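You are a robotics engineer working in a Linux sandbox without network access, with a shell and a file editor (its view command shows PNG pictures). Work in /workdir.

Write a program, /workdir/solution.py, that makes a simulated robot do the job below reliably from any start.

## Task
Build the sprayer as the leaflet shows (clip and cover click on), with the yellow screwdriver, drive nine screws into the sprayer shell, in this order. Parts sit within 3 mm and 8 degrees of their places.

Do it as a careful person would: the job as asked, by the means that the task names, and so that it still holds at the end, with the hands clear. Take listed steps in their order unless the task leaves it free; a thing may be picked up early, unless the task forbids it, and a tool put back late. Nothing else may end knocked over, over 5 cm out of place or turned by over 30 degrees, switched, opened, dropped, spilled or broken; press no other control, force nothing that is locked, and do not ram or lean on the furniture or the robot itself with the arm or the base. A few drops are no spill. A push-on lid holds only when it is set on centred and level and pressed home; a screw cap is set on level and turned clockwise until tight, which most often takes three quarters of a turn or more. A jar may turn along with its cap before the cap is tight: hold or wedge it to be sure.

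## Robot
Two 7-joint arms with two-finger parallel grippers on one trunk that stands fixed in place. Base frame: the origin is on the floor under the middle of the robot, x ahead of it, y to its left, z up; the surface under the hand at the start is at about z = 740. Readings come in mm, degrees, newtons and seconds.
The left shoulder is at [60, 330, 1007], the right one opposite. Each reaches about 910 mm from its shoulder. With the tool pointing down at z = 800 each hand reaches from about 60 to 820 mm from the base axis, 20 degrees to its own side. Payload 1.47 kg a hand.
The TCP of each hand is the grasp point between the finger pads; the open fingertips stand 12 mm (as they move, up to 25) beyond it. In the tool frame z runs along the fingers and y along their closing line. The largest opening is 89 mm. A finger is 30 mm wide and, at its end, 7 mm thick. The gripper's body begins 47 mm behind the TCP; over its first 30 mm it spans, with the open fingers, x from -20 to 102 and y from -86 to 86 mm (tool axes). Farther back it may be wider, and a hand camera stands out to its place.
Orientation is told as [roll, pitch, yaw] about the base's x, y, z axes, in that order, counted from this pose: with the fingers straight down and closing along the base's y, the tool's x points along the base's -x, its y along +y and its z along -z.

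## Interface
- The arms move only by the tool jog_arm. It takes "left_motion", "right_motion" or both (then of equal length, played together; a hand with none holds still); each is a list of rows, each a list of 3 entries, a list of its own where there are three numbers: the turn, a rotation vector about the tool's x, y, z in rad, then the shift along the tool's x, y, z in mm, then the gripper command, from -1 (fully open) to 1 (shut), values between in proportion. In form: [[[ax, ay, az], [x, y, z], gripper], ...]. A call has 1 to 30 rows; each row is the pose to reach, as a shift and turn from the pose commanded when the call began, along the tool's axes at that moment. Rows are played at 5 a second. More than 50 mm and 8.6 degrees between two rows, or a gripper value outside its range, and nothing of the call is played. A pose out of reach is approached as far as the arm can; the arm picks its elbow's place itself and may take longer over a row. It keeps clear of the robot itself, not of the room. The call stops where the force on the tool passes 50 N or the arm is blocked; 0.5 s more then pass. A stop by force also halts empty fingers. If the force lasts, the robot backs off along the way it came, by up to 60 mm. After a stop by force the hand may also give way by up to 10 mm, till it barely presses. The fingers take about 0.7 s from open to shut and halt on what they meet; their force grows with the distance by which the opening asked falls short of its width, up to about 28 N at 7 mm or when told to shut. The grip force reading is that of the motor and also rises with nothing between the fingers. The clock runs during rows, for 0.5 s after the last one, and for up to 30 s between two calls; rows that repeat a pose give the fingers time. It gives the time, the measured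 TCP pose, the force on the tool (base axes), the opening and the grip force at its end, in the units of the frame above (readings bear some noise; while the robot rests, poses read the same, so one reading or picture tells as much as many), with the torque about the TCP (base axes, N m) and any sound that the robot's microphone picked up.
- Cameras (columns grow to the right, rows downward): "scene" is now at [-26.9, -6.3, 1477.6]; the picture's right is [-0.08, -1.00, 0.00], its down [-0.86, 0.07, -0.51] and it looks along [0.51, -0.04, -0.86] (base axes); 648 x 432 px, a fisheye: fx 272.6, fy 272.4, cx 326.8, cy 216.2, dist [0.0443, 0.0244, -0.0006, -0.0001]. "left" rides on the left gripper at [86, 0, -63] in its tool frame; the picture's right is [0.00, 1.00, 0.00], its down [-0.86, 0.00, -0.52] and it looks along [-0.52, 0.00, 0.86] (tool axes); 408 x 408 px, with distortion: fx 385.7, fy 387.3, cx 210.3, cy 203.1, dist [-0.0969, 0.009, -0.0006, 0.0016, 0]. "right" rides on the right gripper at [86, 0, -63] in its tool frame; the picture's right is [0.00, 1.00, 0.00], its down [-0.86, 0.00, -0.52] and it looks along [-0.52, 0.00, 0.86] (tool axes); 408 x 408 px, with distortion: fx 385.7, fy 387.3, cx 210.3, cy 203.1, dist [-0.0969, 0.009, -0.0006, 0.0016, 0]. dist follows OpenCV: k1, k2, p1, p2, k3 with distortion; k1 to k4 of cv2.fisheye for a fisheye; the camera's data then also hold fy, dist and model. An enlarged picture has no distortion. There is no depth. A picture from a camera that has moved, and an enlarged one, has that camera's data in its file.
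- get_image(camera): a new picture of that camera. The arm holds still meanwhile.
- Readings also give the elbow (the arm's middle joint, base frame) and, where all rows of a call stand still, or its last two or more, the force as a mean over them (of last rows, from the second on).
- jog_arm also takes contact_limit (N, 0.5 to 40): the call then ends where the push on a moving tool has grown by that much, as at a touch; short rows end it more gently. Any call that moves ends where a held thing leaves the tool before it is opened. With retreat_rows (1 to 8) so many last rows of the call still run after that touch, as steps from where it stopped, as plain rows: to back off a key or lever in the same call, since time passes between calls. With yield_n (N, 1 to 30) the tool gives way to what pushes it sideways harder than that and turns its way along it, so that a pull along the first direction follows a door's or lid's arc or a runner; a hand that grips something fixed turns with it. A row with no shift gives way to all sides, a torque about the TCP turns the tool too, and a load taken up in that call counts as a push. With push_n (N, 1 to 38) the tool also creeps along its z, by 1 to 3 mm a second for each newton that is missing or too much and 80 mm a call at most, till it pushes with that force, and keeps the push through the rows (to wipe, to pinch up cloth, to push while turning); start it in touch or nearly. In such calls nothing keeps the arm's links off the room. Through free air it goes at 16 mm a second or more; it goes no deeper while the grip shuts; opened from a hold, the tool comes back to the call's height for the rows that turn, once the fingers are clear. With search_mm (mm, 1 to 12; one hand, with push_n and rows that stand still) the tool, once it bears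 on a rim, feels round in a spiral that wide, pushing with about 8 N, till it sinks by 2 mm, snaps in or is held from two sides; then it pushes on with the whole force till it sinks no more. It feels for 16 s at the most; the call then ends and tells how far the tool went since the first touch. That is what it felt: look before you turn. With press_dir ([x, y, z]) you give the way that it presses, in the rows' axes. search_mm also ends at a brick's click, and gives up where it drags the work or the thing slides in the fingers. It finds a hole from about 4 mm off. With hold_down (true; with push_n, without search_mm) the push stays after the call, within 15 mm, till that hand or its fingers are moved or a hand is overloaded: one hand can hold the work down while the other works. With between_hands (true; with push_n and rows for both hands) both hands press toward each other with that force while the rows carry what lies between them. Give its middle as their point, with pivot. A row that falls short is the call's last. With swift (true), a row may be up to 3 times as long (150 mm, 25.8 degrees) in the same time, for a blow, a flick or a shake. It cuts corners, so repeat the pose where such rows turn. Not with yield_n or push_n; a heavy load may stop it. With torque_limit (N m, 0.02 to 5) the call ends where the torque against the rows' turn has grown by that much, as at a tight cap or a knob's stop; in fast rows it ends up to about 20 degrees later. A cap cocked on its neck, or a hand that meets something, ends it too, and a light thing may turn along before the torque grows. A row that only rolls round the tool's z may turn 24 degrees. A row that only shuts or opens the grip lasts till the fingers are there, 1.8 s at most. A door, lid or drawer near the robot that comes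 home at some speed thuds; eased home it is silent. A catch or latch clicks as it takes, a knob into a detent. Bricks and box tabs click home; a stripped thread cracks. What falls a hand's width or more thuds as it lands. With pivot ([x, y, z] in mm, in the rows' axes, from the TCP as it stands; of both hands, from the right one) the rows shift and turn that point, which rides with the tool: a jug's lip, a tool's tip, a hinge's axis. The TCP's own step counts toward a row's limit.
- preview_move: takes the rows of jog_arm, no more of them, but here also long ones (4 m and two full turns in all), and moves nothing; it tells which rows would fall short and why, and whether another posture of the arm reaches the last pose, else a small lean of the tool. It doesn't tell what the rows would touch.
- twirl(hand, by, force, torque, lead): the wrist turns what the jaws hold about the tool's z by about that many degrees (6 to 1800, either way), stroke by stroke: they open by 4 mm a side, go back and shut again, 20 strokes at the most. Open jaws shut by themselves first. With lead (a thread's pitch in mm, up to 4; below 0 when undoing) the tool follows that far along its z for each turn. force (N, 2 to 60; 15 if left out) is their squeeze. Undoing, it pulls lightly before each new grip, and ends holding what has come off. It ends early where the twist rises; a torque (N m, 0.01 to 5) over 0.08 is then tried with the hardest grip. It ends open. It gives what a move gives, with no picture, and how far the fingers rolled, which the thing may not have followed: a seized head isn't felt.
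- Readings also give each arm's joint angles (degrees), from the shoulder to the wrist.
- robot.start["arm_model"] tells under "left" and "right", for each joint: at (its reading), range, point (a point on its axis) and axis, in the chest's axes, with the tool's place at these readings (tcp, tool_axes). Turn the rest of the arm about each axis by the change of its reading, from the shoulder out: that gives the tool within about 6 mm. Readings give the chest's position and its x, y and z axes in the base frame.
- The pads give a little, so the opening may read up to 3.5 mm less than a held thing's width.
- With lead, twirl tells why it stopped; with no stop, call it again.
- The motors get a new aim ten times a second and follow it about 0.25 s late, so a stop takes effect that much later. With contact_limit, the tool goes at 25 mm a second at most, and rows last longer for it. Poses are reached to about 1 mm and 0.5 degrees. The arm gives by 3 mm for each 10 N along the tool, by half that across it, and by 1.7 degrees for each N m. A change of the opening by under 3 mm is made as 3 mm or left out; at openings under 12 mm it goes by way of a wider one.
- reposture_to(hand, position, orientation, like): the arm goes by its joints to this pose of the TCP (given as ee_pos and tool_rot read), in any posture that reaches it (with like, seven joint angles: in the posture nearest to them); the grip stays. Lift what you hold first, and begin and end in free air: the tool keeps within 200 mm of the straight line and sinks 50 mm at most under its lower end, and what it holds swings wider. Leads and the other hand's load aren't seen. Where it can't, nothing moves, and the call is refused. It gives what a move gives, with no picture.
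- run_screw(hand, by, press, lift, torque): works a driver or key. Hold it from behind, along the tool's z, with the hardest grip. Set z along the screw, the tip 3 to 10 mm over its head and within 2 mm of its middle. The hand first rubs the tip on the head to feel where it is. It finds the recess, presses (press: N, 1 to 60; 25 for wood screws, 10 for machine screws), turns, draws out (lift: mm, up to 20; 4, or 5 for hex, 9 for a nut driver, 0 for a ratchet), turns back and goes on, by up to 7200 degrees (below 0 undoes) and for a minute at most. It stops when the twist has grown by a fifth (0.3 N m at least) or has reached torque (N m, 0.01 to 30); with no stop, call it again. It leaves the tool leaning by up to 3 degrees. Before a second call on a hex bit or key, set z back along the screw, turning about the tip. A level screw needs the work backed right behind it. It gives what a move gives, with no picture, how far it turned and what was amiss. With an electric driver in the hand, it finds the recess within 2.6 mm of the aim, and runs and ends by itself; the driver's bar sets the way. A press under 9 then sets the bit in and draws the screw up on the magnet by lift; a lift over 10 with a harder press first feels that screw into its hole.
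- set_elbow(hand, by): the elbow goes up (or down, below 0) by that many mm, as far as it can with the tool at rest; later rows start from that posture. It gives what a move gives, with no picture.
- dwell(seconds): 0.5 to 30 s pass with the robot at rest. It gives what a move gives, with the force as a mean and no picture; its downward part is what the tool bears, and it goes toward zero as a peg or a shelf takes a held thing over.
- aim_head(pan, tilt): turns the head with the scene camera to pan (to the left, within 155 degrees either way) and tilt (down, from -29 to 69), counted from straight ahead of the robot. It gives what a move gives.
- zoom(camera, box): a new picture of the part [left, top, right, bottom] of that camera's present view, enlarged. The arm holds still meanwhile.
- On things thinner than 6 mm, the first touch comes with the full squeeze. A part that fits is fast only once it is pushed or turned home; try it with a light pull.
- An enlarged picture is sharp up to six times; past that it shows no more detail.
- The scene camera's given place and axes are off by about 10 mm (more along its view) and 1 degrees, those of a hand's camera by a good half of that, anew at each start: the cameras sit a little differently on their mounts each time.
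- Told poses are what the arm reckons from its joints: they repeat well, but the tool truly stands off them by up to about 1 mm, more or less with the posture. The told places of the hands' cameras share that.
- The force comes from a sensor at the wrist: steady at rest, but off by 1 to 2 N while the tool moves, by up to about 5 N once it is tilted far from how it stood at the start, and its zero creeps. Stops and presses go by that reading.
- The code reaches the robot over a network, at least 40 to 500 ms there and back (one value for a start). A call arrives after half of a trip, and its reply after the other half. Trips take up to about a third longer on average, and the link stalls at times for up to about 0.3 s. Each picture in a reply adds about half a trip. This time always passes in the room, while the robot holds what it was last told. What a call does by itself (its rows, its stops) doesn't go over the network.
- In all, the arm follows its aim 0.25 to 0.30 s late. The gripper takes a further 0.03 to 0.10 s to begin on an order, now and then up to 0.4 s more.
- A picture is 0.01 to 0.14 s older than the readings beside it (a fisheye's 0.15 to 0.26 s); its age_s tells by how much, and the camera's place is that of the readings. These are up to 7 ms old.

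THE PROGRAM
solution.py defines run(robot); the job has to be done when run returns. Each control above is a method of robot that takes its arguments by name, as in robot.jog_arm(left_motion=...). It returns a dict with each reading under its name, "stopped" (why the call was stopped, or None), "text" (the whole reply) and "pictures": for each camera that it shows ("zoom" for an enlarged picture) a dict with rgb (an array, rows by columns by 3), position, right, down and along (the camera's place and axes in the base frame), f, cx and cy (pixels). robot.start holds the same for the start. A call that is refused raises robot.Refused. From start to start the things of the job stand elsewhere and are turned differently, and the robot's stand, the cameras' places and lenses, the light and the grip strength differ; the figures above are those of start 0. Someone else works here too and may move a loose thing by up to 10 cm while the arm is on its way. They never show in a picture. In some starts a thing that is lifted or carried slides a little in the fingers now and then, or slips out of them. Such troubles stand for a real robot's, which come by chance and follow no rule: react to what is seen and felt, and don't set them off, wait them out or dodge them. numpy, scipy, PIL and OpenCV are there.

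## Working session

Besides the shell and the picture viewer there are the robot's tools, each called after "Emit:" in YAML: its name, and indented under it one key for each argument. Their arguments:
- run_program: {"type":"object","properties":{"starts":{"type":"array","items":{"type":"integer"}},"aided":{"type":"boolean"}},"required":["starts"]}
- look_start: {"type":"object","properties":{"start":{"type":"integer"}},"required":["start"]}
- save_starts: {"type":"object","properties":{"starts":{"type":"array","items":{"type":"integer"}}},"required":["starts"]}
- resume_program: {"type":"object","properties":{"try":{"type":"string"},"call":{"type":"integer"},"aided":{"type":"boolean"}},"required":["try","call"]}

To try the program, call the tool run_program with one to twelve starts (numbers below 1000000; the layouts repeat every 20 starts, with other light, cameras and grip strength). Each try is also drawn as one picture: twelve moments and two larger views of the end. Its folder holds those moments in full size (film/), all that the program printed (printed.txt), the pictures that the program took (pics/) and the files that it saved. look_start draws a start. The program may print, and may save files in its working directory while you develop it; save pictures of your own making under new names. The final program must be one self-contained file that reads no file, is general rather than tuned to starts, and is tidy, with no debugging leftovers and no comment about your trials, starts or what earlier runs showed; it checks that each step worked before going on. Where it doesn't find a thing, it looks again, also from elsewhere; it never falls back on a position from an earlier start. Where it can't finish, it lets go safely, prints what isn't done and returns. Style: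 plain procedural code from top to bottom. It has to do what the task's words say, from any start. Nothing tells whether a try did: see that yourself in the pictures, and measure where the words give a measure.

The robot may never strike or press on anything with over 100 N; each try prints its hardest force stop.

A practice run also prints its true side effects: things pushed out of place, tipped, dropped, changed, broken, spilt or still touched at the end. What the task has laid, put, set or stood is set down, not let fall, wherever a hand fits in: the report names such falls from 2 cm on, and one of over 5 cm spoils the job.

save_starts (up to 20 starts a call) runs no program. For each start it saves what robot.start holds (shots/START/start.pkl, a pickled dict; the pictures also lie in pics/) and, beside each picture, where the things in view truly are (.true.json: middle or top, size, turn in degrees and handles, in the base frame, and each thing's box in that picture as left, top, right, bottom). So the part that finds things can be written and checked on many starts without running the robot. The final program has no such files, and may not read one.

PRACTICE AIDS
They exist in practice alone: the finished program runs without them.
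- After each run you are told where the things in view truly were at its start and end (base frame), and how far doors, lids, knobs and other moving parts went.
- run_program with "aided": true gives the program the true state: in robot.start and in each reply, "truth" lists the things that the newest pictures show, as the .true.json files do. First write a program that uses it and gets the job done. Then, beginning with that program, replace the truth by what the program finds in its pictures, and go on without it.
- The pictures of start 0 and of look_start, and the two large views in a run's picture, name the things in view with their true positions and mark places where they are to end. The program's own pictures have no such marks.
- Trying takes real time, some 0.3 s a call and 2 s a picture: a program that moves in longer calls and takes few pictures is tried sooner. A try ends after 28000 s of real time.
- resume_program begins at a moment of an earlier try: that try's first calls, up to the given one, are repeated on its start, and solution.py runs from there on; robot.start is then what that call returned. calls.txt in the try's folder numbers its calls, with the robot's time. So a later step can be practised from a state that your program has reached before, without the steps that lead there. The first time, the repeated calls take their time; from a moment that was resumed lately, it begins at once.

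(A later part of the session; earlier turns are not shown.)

```bash
cd /workdir && tail -n +331 src/70_steps.py; cat src/80_run.py src/dev.py
```

```text
    check_grip(hand)
    pose, points = load_pose(hand), watch_points(name)[0]
    if name not in HANDLES:
        views += anchored(close_views(hand, name, pose))
    keep({"views": views, "pose": pose, "load": dict(load), "tool": tool(hand), "things": dict(state["things"])}, "measure")
    share, fitted = fit_load(hand, views)
    slid = np.linalg.norm(apply(fitted, points) - apply(pose, points), axis=1).mean()
    say("   watch", name, share, "slid", slid, (apply(fitted, points[0] * (name == "driver")) - apply(pose, points[0] * (name == "driver"))) @ tool(hand)[:3, :3], np.degrees(rotation_vector(inverse(tool(hand)) @ fitted @ load["hold"])), truth_of(name), pose[:3, 3], fitted[:3, 3])
    trust = np.interp(slid, [0.8, 2], [0.5, 1]) * (share > (0.5 if name == "driver" else 0.6))
    hold = inverse(blend(pose, fitted, trust)) @ tool(hand)
    load.update(hold=hold, seen=inverse(hold), sure=True)
    glance(hand)
    return trust * slid


# ---------------------------------------------------------------- picking and placing

def lower(hand, goal, limit, step=5):
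    """Lets the hand down towards a goal until something pushes back. Returns how far above the goal it stays."""
    stop = move(hand, goal, step=step, contact_limit=limit)
    say("   lower", limit, bool(stop), "off", tool(hand)[:3, 3] - goal[:3, 3], "F", reading(hand, "wrist_force"))
    return tool(hand)[2, 3] - goal[2, 3]


def lift(hand, by):
    if move(hand, raised(state[hand]["aim"], by), step=15) not in (None, "fell short"):
        raise Trouble(f"the {hand} hand was stopped as it rose")


def pick(name, carry):
    hand, hold, pose = carry["hand"], carry["hold"], state["things"][name]
    park(other(hand))
    set_opening(hand, opened(carry["width"], 3.5))
    travel(hand, raised(pose @ hold, 90 if name in MARKS else 40))
    merit, seen = settle(name, pose, close_views(hand, name, pose), (0.01, 0.01, 1, 2, 2, 0.01))
    seen = shift(seen[:3, 3] - pose[:3, 3]) @ pose
    say("  hover", merit, seen[:3, 3] - pose[:3, 3], gap(seen, pose)[1])
    if merit < 0.35 or gap(seen, pose)[0] > 2.5:
        raise Trouble(f"the {name} has moved")
    home_in(hand, raised(seen @ hold, 20))
    extra = 4 * (name in SLABS and carry["width"] > 5)
    if lower(hand, raised(seen @ hold, -extra), 5) > 1.7 + extra:
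        state["blocked"].append(seen @ hold)
        raise Trouble(f"the fingers met something beside the {name}")
    width = set_opening(hand, 0)
    say("  width", width, carry["width"], reading(hand, "grip_force"), reading(hand, "wrist_force"))
    if not carry["width"] - min(2.5, 0.6 * carry["width"]) < width < carry["width"] + 1.5:
        raise Trouble(f"the fingers missed the {name}")
    state[hand]["load"] = {"name": name, "hold": held_as(hand, name, seen), "width": carry["width"], "from": seen,
                           "sag": carry.get("sag", 0)}
    state[hand]["load"]["sure"] = name not in HANDLES and glance(hand) < 1.8
    del state["things"][name]
    state["cradled"].discard(name)
    state["heard"] = ""
    lift(hand, 25)


def release(hand):
    load = state[hand]["load"]
    state["things"][load["name"]] = load_pose(hand)
    state[hand]["load"] = None
    set_opening(hand, opened(load["width"], 2.5))
    lift(hand, 40)


def aims(hand, hover, tolerance):
    """Yields where to aim, try by try, with a load that has to find its way in: first along the barrel, then all round.

    Each time the load is first brought to the hover pose. Its hold is measured where it may have slid, and after some misses.
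    """
    angles = np.radians(heading(state["things"]["nest"][:3, 0]) + np.array([180, 0, 60, 240, 120, 300]))
    ring = list(np.column_stack([np.cos(angles), np.sin(angles), np.zeros(6)]))
    offsets = np.array([0 * X, 0 * X] + ring + [0 * X] + [2 * way for way in ring])
    load, misses = state[hand]["load"], 0
    for _ in range(20):
        travel(hand, hover @ load["hold"])
        check_grip(hand)
        if misses in (1, 8) or not load["sure"] or glance(hand) > tolerance:
            if measure_hold(hand) > 2:
                misses = min(misses, 1)
            travel(hand, hover @ load["hold"])
        yield offsets[misses % len(offsets)]
        misses += 1


def clicked():
    """Whether a catch has been heard to take since the last pick, and has not come undone again."""
    return state["heard"].rfind("snap") > state["heard"].rfind("pop")


def wriggle(hand, goal):
    """Sways the hand under a light push for as long as that lets it sink towards a goal. Returns how far above it stays."""
    high, gain = tool(hand)[2, 3] - goal[2, 3], np.inf
    while high > 1.6 and gain > 0.5:
        sway = [shift(state["things"]["nest"][:3, :3] @ [2.5 * np.sin(2 * phase), 2 * np.sin(phase), 0])
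                for phase in np.arange(1, 21) * np.pi / 10]
        play(hand, [step @ raised(goal, high) for step in sway], push_n=3, press_dir=(-tool(hand)[2, :3]).tolist())
        gain, high = high - (tool(hand)[2, 3] - goal[2, 3]), tool(hand)[2, 3] - goal[2, 3]
        say("   wriggle", high)
    return high


def place(hand, goal, snug, drop=0):
    """Sets the load down at a goal. Where that is snug and the load lands on an edge, measures the hold and feels around."""
    load = state[hand]["load"]
    name = load["name"]
    above = 30 if name == "shell" else 24
    for attempt, offset in enumerate(aims(hand, raised(goal, 40), 1.2)):
        target = shift(0.9 * offset) @ raised(goal @ load["hold"], drop)
        home_in(hand, raised(target, above))
        below = 3 if snug else 10
        high = lower(hand, raised(target, -below), 7 if snug and name not in HANDLES else 3.5) - below
        check_grip(hand)
        if snug and name == "shell":
            high = wriggle(hand, target)
        say("   placed", name, attempt, high, load_pose(hand)[:3, 3] - goal[:3, 3])
        if high < (3 if name in ("shell", *PRESS_POINTS) else 1.6) or clicked() or attempt > 1 and not snug:
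            release(hand)
            return
        lift(hand, above - high)
    raise Trouble(f"the {name} does not go down into its place")


def let_go(hand):
    """Frees a hand of its load: puts it back where it came from, or failing that sets it down where it is."""
    load = state[hand]["load"]
    try:
        play(hand, [state[hand]["aim"]] * 2)
        check_grip(hand)
        place(hand, load["from"], False)
    except Trouble as trouble:
        say("  let go:", trouble)
        if state[hand]["load"] and holds_on(hand):
            lower(hand, raised(state[hand]["aim"], TABLE - load_pose(hand)[2, 3]), 4)
            release(hand)
        elif state[hand]["load"]:
            state["lost"][load["name"]] = load_pose(hand)[:3, 3]
            state[hand]["load"] = None


def recover():
    """Gets both hands empty and clear after a step has gone wrong."""
    for hand in sorted(HANDS, key=lambda hand: bool(state[hand]["load"])):
        if state[hand]["load"]:
            let_go(hand)
        if state[hand]["grip"] == 1:
            set_opening(hand, opened(float(reading(hand, "gripper_width")), 2.5))
        rise(hand, 30)
        park(hand)


def press(name, point, force):
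    """Presses straight down on a point of a thing with shut fingers."""
    target = apply(state["things"][name], point)
    poses = np.array([shift(target) @ pointing_down(yaw) @ shift(0, 0, -tip_reach(0)) for yaw in range(0, 360, 30)])
    costs = np.array([reach_costs(hand, poses) + room_costs(name, poses) for hand in HANDS])
    side, k = np.unravel_index(costs.argmin(), costs.shape)
    hand = HANDS[side]
    park(other(hand))
    set_opening(hand, 0)
    travel(hand, raised(poses[k], 20))
    home_in(hand, raised(poses[k], 10))
    lower(hand, raised(poses[k], -5), 4)
    lower(hand, raised(poses[k], -20), force, 1)
    lift(hand, 40)


def click_on(name):
    """Presses a part until its catch is heard."""
    for force, point in zip((30, 38, 38), PRESS_POINTS[name]):
        press(name, point, force)
        if clicked():
            return
    raise Trouble(f"the {name} does not click")


def seat_fit(name, seat, views):
    """The merit and the pose of a part in its seat, or close by where that fits the views clearly better."""
    fits = [settle(name, seat, views, (4, 4, 4, 3, 3, 3))]
    if name not in MARKS:
        merit, pose = settle(name, search_in_depth(name, views, seat[:3, 3], 12, [seat])[0][1], views, (8, 8, 8, 3, 3, 3))
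        fits.append((merit - 0.2, pose))
    return ranked(fits)[0]


def sits(name, hand=None):
    """Looks whether a part is in its seat. Where it shows beside that, its pose is noted."""
    seat = min(seats_of(name), key=lambda seat: gap(seat, state["things"][name])[1])
    views = views_of(name, seat, hand, list if name in MARKS else anchored)
    merit, pose = seat_fit(name, seat, views)
    say(" seated", name, views[0]["camera"], merit, (inverse(seat) @ pose)[:3, 3], ypr_(inverse(seat) @ pose))
    there = merit > 0.8 and is_at(name, seat, pose)
    state["things"][name] = seat if there or merit <= 0.8 else pose
    return there


def fit_part(name):
    """Takes a part one carry further. Returns whether it is then in its seat."""
    locate(name)
    if not in_seat(name):
        carry = plan(name)
        hand = carry["hand"]
        say(" plan", name, hand, carry["final"], carry["cost"], carry["width"], carry["drop"], "hold", carry["hold"][:3, 3], carry["hold"][:3, 2],
            "tool z", (state["things"][name] @ carry["hold"])[:3, 2], "goal", carry["goal"][:3, 3], carry["goal"][2, :3])
        pick(name, carry)
        lead_in = shift(COVER_LEAD_IN if name == "cover" and carry["final"] else [0, 0, 0])
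        place(hand, carry["goal"] @ lead_in, carry["final"] or name in SLABS, carry["drop"])
        if not carry["final"] or not sits(name, hand):
            return False
    if name in PRESS_POINTS:
        click_on(name)
        return sits(name)
    return True


def check_part(name):
    """Looks whether a part is still in its seat, and puts it in anew if not. Returns whether it is then there."""
    return in_seat(name) and sits(name) or fit_part(name)


# ---------------------------------------------------------------- the screws

def look_into(well):
    """Looks straight down a well. Returns how far off it is from where it was thought to be, and whether it has its screw.

    A screw's head shows as a disc in a dark ring, while an empty well darkens to its middle.
    """
    mouth = apply(state["things"]["cover"], WELLS[well])
    view = look_down(mouth, 180, 25)
    view["mouth"] = mouth
    spots = find_wells(view, mouth)
    if not len(spots):
        raise Trouble("a well of the cover was not made out")
    middle = spots[np.linalg.norm(spots - project(view, mouth), axis=1).argmin()]
    rows, columns = np.indices(view["rgb"].shape[:2])
    image, contrasts = grey(view), []
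    for across in np.arange(-0.6, 0.61, 0.2):
        for down in np.arange(-0.6, 0.61, 0.2):
            out = np.hypot((columns - middle[0]) / scale_at(view, mouth) - across, (rows - middle[1]) / scale_at(view, mouth) - down)
            contrasts.append(1 - image[(out > 2.5) & (out < 2.75)].mean() / image[(out > 1.6) & (out < 2.1)].mean())
    say("  screw at", view["camera"], on_level(view, middle, mouth[2]) - mouth, view["pose"][2, 2])
    say("  screw contrast", well, max(contrasts))
    return on_level(view, middle, mouth[2]) - mouth, max(contrasts) > 0.15


def empty_wells():
    """The wells that have no screw. Corrects the place of the cover on the way."""
    offsets, screwed = zip(*map(look_into, WELL_ORDER))
    state["things"]["cover"] = shift(np.median(offsets, axis=0)) @ state["things"]["cover"]
    return [well for well, done in zip(WELL_ORDER, screwed) if not done]


def drive_screw(hand, well, yaw):
    """Finds a well with the driver's nose and pushes until the screw is in."""
    load = state[hand]["load"]
    for attempt, offset in enumerate(aims(hand, over_well(well, yaw, 15), 2)):
        mouth = shift(1.3 * offset) @ over_well(well, yaw, 0) @ load["hold"]
        home_in(hand, raised(mouth, 5))
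        depth = 14 - lower(hand, raised(mouth, -14), 4, 3)
        check_grip(hand)
        say("  well", well, attempt, "depth", depth)
        if 2.5 < depth < 12:
            play(hand, [state[hand]["aim"]] * 9, push_n=12, press_dir=(-tool(hand)[2, :3]).tolist())
            say("  pushed", tool(hand)[:3, 3] - mouth[:3, 3], reading(hand, "wrist_force"))
            load["hold"] = inverse(over_well(well, yaw, -WELL_DEPTH)) @ raised(mouth, tool(hand)[2, 3] - mouth[2, 3])
            lift(hand, 34)
            return
        lift(hand, 7 + max(depth, 0))
    raise Trouble("the driver does not find its way into a well")


def level_over_cover(hand, yaw):
    """Brings the driver level over the cover if the arm can, so that it is upright only well away from the bench's edge."""
    pose = shift(apply(state["things"]["cover"], [0, 20, 45])) @ turn(Z, yaw) @ state[hand]["load"]["hold"]
    say("  level", way_to(hand, pose) is not None)
    if postures(hand, pose)[1][0] > 0.1 and way_to(hand, pose) is not None:
        travel(hand, pose)


def drive_screws():
    """Drives the screws that are still missing and lays the driver back. Returns whether there was nothing left to do."""
    wells = empty_wells()
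    locate("driver")
    start = state["things"]["driver"]
    home = state.get("home", start)
    if not wells and gap(start, home)[0] < 25 and gap(start, home)[1] < 15:
        return True
    carry = plan_driver(home, bool(wells))
    hand = carry["hand"]
    state["things"]["driver"] = carry["start"]
    say(" plan driver", hand, carry["cost"], carry["yaw"], carry["hold"][:3, 3], carry["hold"][:3, 2], carry["goal"][:3, 3])
    pick("driver", carry)
    state["home"] = home
    if carry["yaw"] is not None:
        level_over_cover(hand, carry["yaw"])
        for well in wells:
            drive_screw(hand, well, carry["yaw"])
        level_over_cover(hand, carry["yaw"])
    place(hand, carry["goal"], False)
    state["things"]["driver"] = unrolled("driver", carry["goal"])
    return False


# ---------------------------------------------------------------- the job

def persist(step, *arguments):
    """Repeats a step for as long as it answers no or runs into trouble, after which the hands are first got clear."""
    reason, troubled = "it did not come out right", False
    for _ in range(12):
        try:
            if troubled:
                recover()
            troubled = False
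            if step(*arguments) in (None, True):
                return
        except Exception as trouble:
            say("TROUBLE", trouble, state["reply"]["t"], "" if isinstance(trouble, Trouble) else "BUG " + traceback.format_exc())
            reason, troubled = trouble, True
    raise Trouble(reason)


def take_step(name):
    """Does one step of the leaflet, with the checks that belong before it."""
    if name == "screws":
        persist(drive_screws)
    elif name in SEATS:
        if name == "cover":
            for part in UNLATCHED:
                persist(check_part, part)
        if name in ("filter", "cover"):
            persist(refit_shell)
        persist(fit_part, name)
    elif not in_seat("shell"):
        persist(refit_nest)
        persist(fit_part, "shell")
        state["things"]["shell"] = levelled(state["things"]["shell"])
        persist(refit_shell)


def run(robot):
    """Builds the sprayer, drives its screws and leaves the hands clear."""
    steps = ["shell", *SEATS, "screws"]
    try:
        begin(robot)
        persist(calibrate)
        persist(take_stock)
        for name in steps:
            checkpoint(name)
            take_step(name)
            state["done"].append(name)
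    except Trouble as trouble:
        say("FAILED", trouble)
        print(f"Stopped: {trouble}. Not done: {', '.join(name for name in steps if name not in state['done'])}.")
    try:
        persist(recover)
    except Trouble as trouble:
        say("FAILED", trouble)
        print(f"The hands could not be got clear: {trouble}.")
    say("DONE", state["done"][-1:], state["reply"]["t"], time.process_time())


import pickle, time
LOG = []
OUT = open('out.txt', 'w', buffering=1)
NAMES={'motor':'pump motor','head':'pump head','clip':'orange motor clip','filter':'line filter','green':'green circuit board','jet':'brass jet','lamp':'blue lamp board','black':'black contact','red':'red contact','cell':'sprayer cell','switch':'teal micro switch','driver':'yellow screwdriver','cover':'sprayer cover','shell':'sprayer shell'}
def say(*a):
    print(*[np.round(x, 2).tolist() if isinstance(x, (np.ndarray, float, np.floating)) else x for x in a], file=OUT)
def keep(view, tag):
    for t in state["reply"].get('truth') or []: TRUTH[t['name']] = t
    view['tag'] = tag; LOG.append(view); return view
def dump():
    pickle.dump(LOG, open('log.pkl', 'wb'))
def keep_state():
    LOG.append({'tag': 'state', 'state': {k: v for k, v in state.items() if k not in ('robot', 'grasps')}})
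TRUTH = {}
def truth_of(name):
    t = TRUTH.get(NAMES.get(name))
    return ("TRUE", t.get("centre"), t.get("yaw"), t.get("tilt")) if t else ""
def ypr_(p): return Rotation.from_matrix(p[:3,:3]).as_euler('ZYX',degrees=True)
COUNT, KEYS = [0], set()
CHAOS = {"calls": 0}
import traceback
def checkpoint(tag):
    say("CHECKPOINT", tag, COUNT[0], state["reply"]["t"])
    say("=====", tag, state["reply"]["t"], time.process_time())
    pickle.dump({k: v for k, v in state.items() if k not in ('robot', 'grasps')}, open('cp_%s.pkl' % tag, 'wb'))
def restore(robot, path):
    state.update(pickle.load(open(path, 'rb')), robot=robot, grasps={})
whole = run
def job(robot, resume=None, until=None):
    try:
        if not resume:
            return whole(robot)
        restore(robot, resume)
        try:
            for name in ["shell", *SEATS, "screws"]:
                if name in state["done"] or name == "shell" and state["done"]: continue
                checkpoint(name)
                take_step(name)
                state["done"].append(name)
                if name == until: break
        except Trouble as trouble:
            say("FAILED", trouble)
        persist(recover)
        say("DONE", state["done"][-1:], state["reply"]["t"], time.process_time())
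    finally:
        keep_state(); dump()
```

```bash
cd /workdir && python tools/summ.py 038 2>&1 | cut -c1-400 | head -120; grep -l "BUG\|FAILED" runs/038_*/out.txt
```

```text
## 038_start41
   shell | placed shell 1 18.86 [-0.76, -0.76, 18.91]
   shell | placed shell 2 18.86 [0.06, -0.57, 18.94]
   shell | placed shell 3 0.26 [1.24, -1.35, 0.36]
   shell | placed shell 1 7.94 [1.0, -0.88, 8.06]
   shell | placed shell 2 16.64 [0.93, -0.73, 16.77]
   shell | placed shell 3 0.24 [1.15, -0.96, 0.34]
   clip | plan clip left False 7.14 31.6 0.0 hold 
   clip | placed clip 1 1.39 [0.05, 0.48, 1.42]
   lamp | seated lamp right 1.09 [-0.15, 0.12, 0.3] [0.02, 0.61, 0.28]
   cover | placed cover 1 1.48 [0.74, -0.67, 1.53]
   screws | DONE ['screws'] 1561.2 217.21
   screws min 0.40
## 038_start42
   clip | plan clip right False 7.33 31.6 0.0 hold
   cover | plan green left False 6.13 1.6 0.0 hold 
   cover | TROUBLE the left hand was stopped on its way: stopped in row 1 (left hand): the held thing left the tool; the commanded pose is now the measured one 772.3
   cover | let go: the green has slipped out of the fingers
   cover | spots green [[562.55, 7.54, 772.66]] near [560.79, 0.47, 797.56]
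   cover | inspect green right 1.36 [562.63, 2.61, 779.85] [-89.76, -1.65, 0.67] moved [8.72, 89.76] ground [0.
   screws | DONE ['screws'] 1351.0 251.23
   screws min 0.54
## 038_start43
   cover | placed cover 1 1.93 [0.16, -0.28, 1.99]
   screws | DONE ['screws'] 1101.2 182.76
   screws min 0.40
## 038_start44
   head | placed head 1 -0.67 [0.36, 0.05, -0.67]
   clip | plan clip left False 6.54 31.6 0.0 hold 
   screws | spots driver [[375.71, -210.15, 745.0]] near [502.86, -199.05, 771.65]
   screws | level False
   screws | watch cost 5.07 4
   screws | well 8 1 depth 7.46
   screws | level False
   screws | DONE ['screws'] 1214.1 226.78
   screws min 0.44
## 038_start45
   head | TROUBLE the head has moved 170.7
   head | inspect head left -0.1 [333.92, -154.63, 790.95] [0.32, -47.07, 46.62] moved [41.69, 99.64] ground [
   head | spots head [[184.95, -132.01, 745.0], [329.94, -81.26, 745.0], [202.78, -45.52, 745.0], [433.83, -30.64, 781.65], [263.69, -59.73, 745.0], [185.98, 1.55, 745.0]] near [34
   clip | plan clip left False 6.57 31.6 0.0 hold 
   lamp | placed lamp 1 0.05 [0.28, 0.18, 0.04]
   red | placed red 1 0.3 [0.22, -0.02, 0.28]
   switch | placed switch 1 4.21 [0.32, -0.07, 4.2]
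   switch | placed switch 2 -0.29 [0.44, 0.39, -0.29]
   cover | placed cover 1 1.64 [0.47, -0.08, 1.73]
   screws | DONE ['screws'] 1507.5 237.26
   screws min 0.54
## 038_start46
   head | watch cost 14.43 1
   head | placed head 1 -0.35 [0.36, 0.46, -0.35]
   clip | plan clip right False 6.46 31.6 0.0 hold
   switch | placed switch 1 -0.45 [0.47, 0.53, -0.45]
   cover | placed cover 1 1.61 [0.49, -0.45, 1.65]
   screws | DONE ['screws'] 1500.6 206.58
   screws min 0.53
## 038_start47
   motor | placed motor 1 -0.59 [0.71, -0.14, -0.59]
   clip | plan clip left False 6.53 31.6 0.0 hold 
   clip | TROUBLE the clip has moved 300.6
   green | placed green 1 -0.07 [0.43, 0.17, -0.05]
   lamp | placed lamp 1 0.56 [-0.31, 0.22, 0.56]
   black | placed black 1 0.21 [0.42, -0.35, 0.2]
   cover | placed cover 1 1.87 [0.01, 0.21, 1.94]
   screws | TROUBLE the driver has moved 1062.0
   screws | inspect driver right 1.16 [710.96, -150.57, 757.73] [-99.53, -0.37, 0.0] moved [73.56, 0.37] ground 
   screws | TROUBLE the right hand was stopped on its way: stopped in row 4 (right hand): the held thing left the tool; the commanded pose is now the measured one 1151.1
   screws | let go: the driver has slipped out of the fingers
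   screws | spots driver [[706.25, -167.93, 745.0]] near [648.78, -128.29, 837.77]
   screws | watch cost inf 0
   screws | DONE ['screws'] 1456.0 292.52
   screws min 0.38
## 038_start48
   head | watch cost 16.47 1
   head | watch cost 16.4 1
   head | placed head 1 5.71 [0.03, -0.18, 5.71]
   head | placed head 2 -0.09 [0.07, 0.04, -0.08]
   clip | plan clip right False 9.23 31.6 0.0 hold
   clip | watch cost 9.26 3
   lamp | watch cost inf 0
   lamp | placed lamp 1 0.06 [0.68, 0.51, 0.06]
   switch | watch cost 15.34 1
   cover | seated green right 1.04 [-1.22, -0.18, -2.28] [-0.3, 0.04, 0.11]
   cover | inspect green right 1.24 [709.76, -123.59, 761.1] [89.26, 0.54, 6.56] moved [27.48, 179.57] ground [
   cover | inspect green right 1.34 [710.13, -123.36, 761.22] [89.82, 0.76, 6.79] moved [0.45, 0.64] ground [0.
   cover | TROUBLE there is no way to grasp the green 833.5
   cover | inspect green right 1.26 [711.67, -145.94, 775.43] [-178.97, 84.06, -88.71] moved [26.72, 179.4] gro
   cover | seated lamp right 1.1 [0.24, -0.05, 0.46] [0.48, -0.21, -0.1]
   screws | level False
   screws | watch cost 11.45 1
   screws | watch cost 10.89 1
   screws | level False
   screws | DONE ['screws'] 1288.6 293.5
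   screws min 0.49
## 038_start49
   clip | plan clip left False 6.92 31.6 0.0 hold 
   lamp | seated lamp right 1.11 [0.2, 0.71, 0.21] [-0.28, -0.07, 0.2]
   black | placed black 1 -0.69 [-0.19, -0.22, -0.73]
   switch | seated switch left 1.11 [0.02, -0.17, -0.03] [0.46, 0.38, -0.22]
   cover | seated switch left 1.07 [0.34, 0.32, -0.04] [-0.17, -0.15, 0.93]
   screws | watch cost 4.7 1
   screws | DONE ['screws'] 1017.9 176.83
   screws min 0.49
## 038_start51
   clip | plan clip left False 6.98 31.6 0.0 hold 
   clip | watch cost 3.93 3
   screws | well 6 1 depth 7.36
   screws | DONE ['screws'] 1235.2 201.68
   screws min 0.42
```

```bash
cd /workdir; cat runs/038_start41/printed.txt; ls runs/038_start41
```

```text
calls.txt
cp_black.pkl
cp_cell.pkl
cp_clip.pkl
cp_cover.pkl
cp_filter.pkl
cp_green.pkl
cp_head.pkl
cp_jet.pkl
cp_lamp.pkl
cp_motor.pkl
cp_red.pkl
cp_screws.pkl
cp_shell.pkl
cp_switch.pkl
film
film.png
log.pkl
out.txt
pics
printed.txt
solution.py
```

```bash
cd /workdir && grep -n "green" runs/038_start42/out.txt | cut -c1-260; echo ------; grep -n "green" runs/038_start48/out.txt | cut -c1-260; echo -----; sed -n '/===== shell/,/===== motor/p' runs/038_start41/out.txt | cut -c1-220
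```

```text
129:CHECKPOINT green 277 444.5
130:===== green 444.5 72.78
131:inspect green left 1.64 [581.62, 219.63, 762.98] [-105.8, -0.07, 0.32] moved [1.12, 0.54] ground [0.15, 0.32] 
132: plan green left True 1.23 1.6 0.0 hold [5.3, 0.0, 26.15] [-0.09, 0.0, -1.0] tool z [0.02, 0.08, -1.0] goal [562.75, 2.56, 777.35] [-0.0, -0.0, 1.0]
137:   glance green moved 0.84 share 0.89 None [-0.08, 0.29, 0.33] w 1.6
138:   glance green moved 0.17 share 0.87 0.89 [-0.13, -0.05, 0.05] w 1.6
141:   placed green 0 -0.32 [0.33, -0.09, -0.34]
144: seated green left 1.46 [0.24, 0.75, -0.21] [0.35, 0.82, 0.63]
256: seated green right 1.25 [0.59, -0.51, -3.61] [0.24, -0.3, -0.19]
258:inspect green right 1.4 [559.79, -0.7, 772.29] [15.5, -80.22, -104.72] moved [3.91, 92.61] ground [0.0, 0.0] 
259: plan green left False 6.13 1.6 0.0 hold [36.37, 0.0, -3.18] [-1.0, 0.0, 0.09] tool z [-0.16, 0.04, -0.99] goal [580.64, 219.09, 765.01] [1.0, -0.0, -0.0]
264:   glance green moved 0.37 share 0.33 None [-0.18, 0.05, -0.04] w 1.9
267:  let go: the green has slipped out of the fingers
268:  spots green [[562.55, 7.54, 772.66]] near [560.79, 0.47, 797.56]
270:inspect green right 1.36 [562.63, 2.61, 779.85] [-89.76, -1.65, 0.67] moved [8.72, 89.76] ground [0.0, 0.0] 
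271: plan green left True 1.23 1.6 0.0 hold [5.3, 0.0, 26.15] [-0.09, 0.0, -1.0] tool z [0.01, 0.06, -1.0] goal [562.75, 2.56, 777.35] [-0.0, -0.0, 1.0]
276:   glance green moved 0.78 share 0.54 None [-0.23, 0.37, 0.19] w 1.6
286:   watch green 0.89 slid 0.81 [-0.05, 0.21, -0.75] [0.25, 0.18, -0.73]  [562.28, 2.77, 817.5] [562.49, 2.65, 818.25]
287:   glance green moved 0.62 share 0.87 0.54 [-0.0, 0.32, 0.33] w 1.6
290:   placed green 0 -0.29 [0.52, -0.73, -0.31]
293: seated green left 1.38 [0.4, 0.63, -0.5] [0.19, 1.81, 0.37]
------
167:CHECKPOINT green 324 422.1
168:===== green 422.1 66.01
169:inspect green left 1.73 [689.42, 104.41, 764.17] [-77.88, -0.15, 0.51] moved [1.29, 0.57] ground [0.0, 0.0] 
170: plan green right True 4.07 1.6 0.0 hold [12.38, 0.0, 25.11] [-0.71, 0.0, -0.71] tool z [-0.14, 0.69, -0.71] goal [713.1, -148.26, 777.35] [0.0, 0.0, 1.0]
175:   glance green moved 0.0 share 0.0 None [-0.0, 0.0, -0.0] w 1.6
189:   watch green 0.83 slid 2.74 [-2.5, 0.99, -0.42] [0.25, 0.19, -0.2]  [712.85, -148.18, 817.21] [713.85, -150.25, 815.74]
190:   glance green moved 0.69 share 0.0 0.0 [0.3, 0.17, 0.38] w 1.6
193:   placed green 0 -0.75 [0.57, -0.29, -0.71]
196: seated green right 1.45 [0.66, 0.01, -0.55] [0.67, 0.45, 0.53]
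332: seated green right 1.04 [-1.22, -0.18, -2.28] [-0.3, 0.04, 0.11]
334:inspect green right 1.24 [709.76, -123.59, 761.1] [89.26, 0.54, 6.56] moved [27.48, 179.57] ground [0.0, 0.0] 
336:inspect green right 1.34 [710.13, -123.36, 761.22] [89.82, 0.76, 6.79] moved [0.45, 0.64] ground [0.0, 0.0] 
337:TROUBLE there is no way to grasp the green 833.5 
339:inspect green right 1.26 [711.67, -145.94, 775.43] [-178.97, 84.06, -88.71] moved [26.72, 179.4] ground [0.0, 0.0] 
343:inspect green right 1.41 [713.69, -148.11, 776.89] [-91.0, -0.83, 0.43] moved [3.31, 90.84] ground [0.0, 0.0] 
-----
===== shell 82.2 18.15
reposture right [74.6, -91.6, -37.8, 126.9, -53.5, 130.7, -55.3] [-35.36, -36.48, -0.0, 135.67, -0.01, 80.86, -125.36] [300.05, -500.48, 1048.66]
   -> [-33.1, -36.3, -1.6, 135.3, -1.0, 81.2, -124.3] (np.float64(0.2936835031117359), np.float64(0.19532323744945126))
reposture right [10.7, 37.6, 52.2, 79.4, -36.6, 86.9, -35.5] [48.77, 27.45, -3.02, 81.6, -8.45, 78.25, -51.74] [484.14, 60.55, 953.27]
   -> [47.6, 27.4, -1.4, 81.5, -9.1, 78.4, -51.2] (np.float64(0.42962121950367377), np.float64(0.14057471142495084))
 refit nest 0.59 [501.29, -48.85, 771.65] -89.93 [2.95, 1.46]
 refit nest 0.61 [501.31, -48.6, 771.65] -89.88 [0.25, 0.05]
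inspect shell left 2 [417.84, -37.82, 772.55] [148.51, -0.43, -2.66] moved [0.56, 0.05] ground [0.0, 0.0] 
 plan shell left True 1.6 15 0.0 hold [-9.5, -20.87, 20.44] [0.0, -0.09, -1.0] tool z [0.06, 0.12, -0.99] goal [501.31, -48.6, 771.65] [0.0, 0.0, 1.0]
reposture left [86.2, 33.9, -56.1, 84.9, 28.4, 76.4, -12.3] [45.02, 22.63, 0.0, 86.03, -0.01, 71.36, 5.02] [474.72, -84.82, 974.13]
   -> [43.8, 22.9, 1.5, 85.8, -0.6, 71.4, 5.5] (np.float64(0.19394839922277735), np.float64(0.2657535868123359))
  hover 1.6 [0.61, -0.33, -0.0] 0.0
    home [0.01, 0.28, 0.21] 0.28
   lower 5 False off [0.19, 0.12, 0.29] F [-0.3, 0.1, 0.1]
  width 14.8 15 27.4 [-0.3, 0.2, 0.0]
   watch cost 0.35 2
   fits [0.72, 0.48, 0.48, 0.48, 0.48, 0.72, 0.72, 0.72, 0.48, 0.48, 0.6, 0.6]
   fits [0.6, 0.6, 0.6, 0.6, 0.48, 0.72, 0.72, 0.48, 0.6, 0.72, 0.72, 0.96]
   fits [0.6, 0.48, 0.48, 0.48, 0.48, 0.72, 0.48, 0.48, 0.48, 0.6, 0.72, 0.72]
   watch shell 0.96 slid 1.81 [1.14, 0.28, 0.78] [-0.84, 0.33, -0.11]  [501.55, -48.59, 811.22] [502.62, -48.87, 810.34]
    home [-0.11, 0.2, -0.52] 0.2
   lower 3.5 True off [0.51, -0.5, 22.82] F [0.0, 0.5, -0.4]
   wriggle 16.62
   wriggle 17.82
   placed shell 0 17.82 [-1.57, 0.05, 17.72]
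   watch cost 0.35 2
   fits [0.6, 0.6, 0.48, 0.48, 0.48, 0.72, 0.6, 0.6, 0.48, 0.6, 0.84, 0.84]
   fits [0.72, 0.72, 0.72, 0.72, 0.72, 0.72, 0.72, 0.72, 0.72, 0.72, 0.72, 0.84]
   watch shell 0.84 slid 3.46 [-0.29, 0.47, -0.29] [2.53, 0.61, -0.23]  [501.94, -49.02, 811.1] [501.68, -49.49, 811.42]
    home [-0.13, -0.21, 0.34] 0.18
   lower 3.5 True off [-0.07, 0.31, 27.06] F [0.3, 0.2, 0.0]
   wriggle 18.16
   wriggle 18.86
   placed shell 1 18.86 [-0.76, -0.76, 18.91]
    home [-0.13, 0.39, -0.76] 0.14
   lower 3.5 True off [0.83, 0.11, 27.66] F [0.1, 0.4, -0.6]
   wriggle 22.56
   wriggle 18.66
   wriggle 18.86
   placed shell 2 18.86 [0.06, -0.57, 18.94]
    home [-0.63, -0.71, 0.24] 0.7
   lower 3.5 True off [0.13, 0.21, 26.36] F [-0.1, -0.2, -0.4]
   wriggle 18.16
   wriggle 9.56
   wriggle 4.36
   wriggle 1.96
   wriggle 0.26
   placed shell 3 0.26 [1.24, -1.35, 0.36]
short 7.14 0.64 0 3
 seated shell left 2 [0.43, -0.5, 4.47] [0.09, -2.17, -0.52]
inspect shell left 2 [501.06, -49.17, 775.92] [-89.78, -2.2, -0.45] moved [0.35, 0.08] ground [0.0, 0.0] 
 plan shell left True 0.49 15 0.0 hold [-9.5, -20.0, 9.27] [0.0, -0.0, -1.0] tool z [-0.01, -0.04, -1.0] goal [501.31, -48.6, 771.65] [0.0, 0.0, 1.0]
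  hover 1.6 [0.61, -0.09, -0.0] 0.0
    home [0.03, 0.22, -1.07] 0.11
   lower 5 False off [0.07, -0.62, -0.93] F [0.0, 0.0, 0.3]
  width 14.8 15 28.3 [0.1, 1.1, 0.1]
   watch cost 1.35 2
   fits [0.64, 0.64, 0.64, 0.64, 0.64, 0.64, 0.64, 0.64, 0.64, 0.4, 0.48, 0.48]
   fits [0.56, 0.4, 0.4, 0.4, 0.4, 0.64, 0.64, 0.56, 0.4, 0.48, 0.48, 0.56]
   watch shell 0.64 slid 1.81 [1.32, -0.01, 0.15] [-0.18, 1.6, -0.06]  [501.52, -48.73, 810.99] [502.83, -48.72, 810.84]
    home [0.12, -0.36, 0.25] 0.22
   lower 3.5 True off [-0.32, -0.14, 26.75] F [0.0, -0.1, -0.4]
   wriggle 17.25
   wriggle 11.85
   wriggle 8.95
   wriggle 7.75
   wriggle 7.25
   placed shell 0 7.25 [1.51, -0.66, 7.33]
short 11.48 0.86 0 2
   watch cost 1.32 2
   fits [0.72, 0.72, 0.72, 0.72, 0.72, 0.72, 0.72, 0.72, 0.72, 0.6, 0.84, 0.84]
   fits [0.72, 0.72, 0.6, 0.48, 0.6, 0.72, 0.72, 0.6, 0.48, 0.72, 0.84, 0.84]
   watch shell 0.84 slid 1.33 [-0.43, 0.42, 0.58] [-0.78, 0.0, 0.05]  [503.36, -47.29, 812.11] [502.92, -47.7, 811.53]
    home [0.44, -0.66, -0.14] 0.36
   lower 3.5 True off [0.26, -0.34, 24.74] F [0.1, 0.0, -0.6]
   wriggle 10.04
   wriggle 9.24
   wriggle 8.44
   wriggle 7.94
   placed shell 1 7.94 [1.0, -0.88, 8.06]
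short 9.68 0.99 0 2
    home [-0.47, -0.06, -0.14] 0.24
   lower 3.5 True off [0.37, -0.04, 23.64] F [0.1, -0.2, -1.0]
   wriggle 16.24
   wriggle 16.64
   placed shell 2 16.64 [0.93, -0.73, 16.77]
short 6.4 0.81 0 1
    home [-0.66, 0.24, 0.16] 0.1
   lower 3.5 True off [0.56, -0.24, 21.94] F [0.3, 0.4, 0.8]
   wriggle 9.24
   wriggle 3.04
   wriggle 0.24
   placed shell 3 0.24 [1.15, -0.96, 0.34]
 seated shell left 1.7 [0.66, -0.22, 0.73] [0.0, 0.2, -0.22]
 refit shell 2 [-0.22, -0.67, 0.01] 0.01 [501.09, -49.27, 771.66]
CHECKPOINT motor 313 465.8
===== motor 465.8 53.22
```

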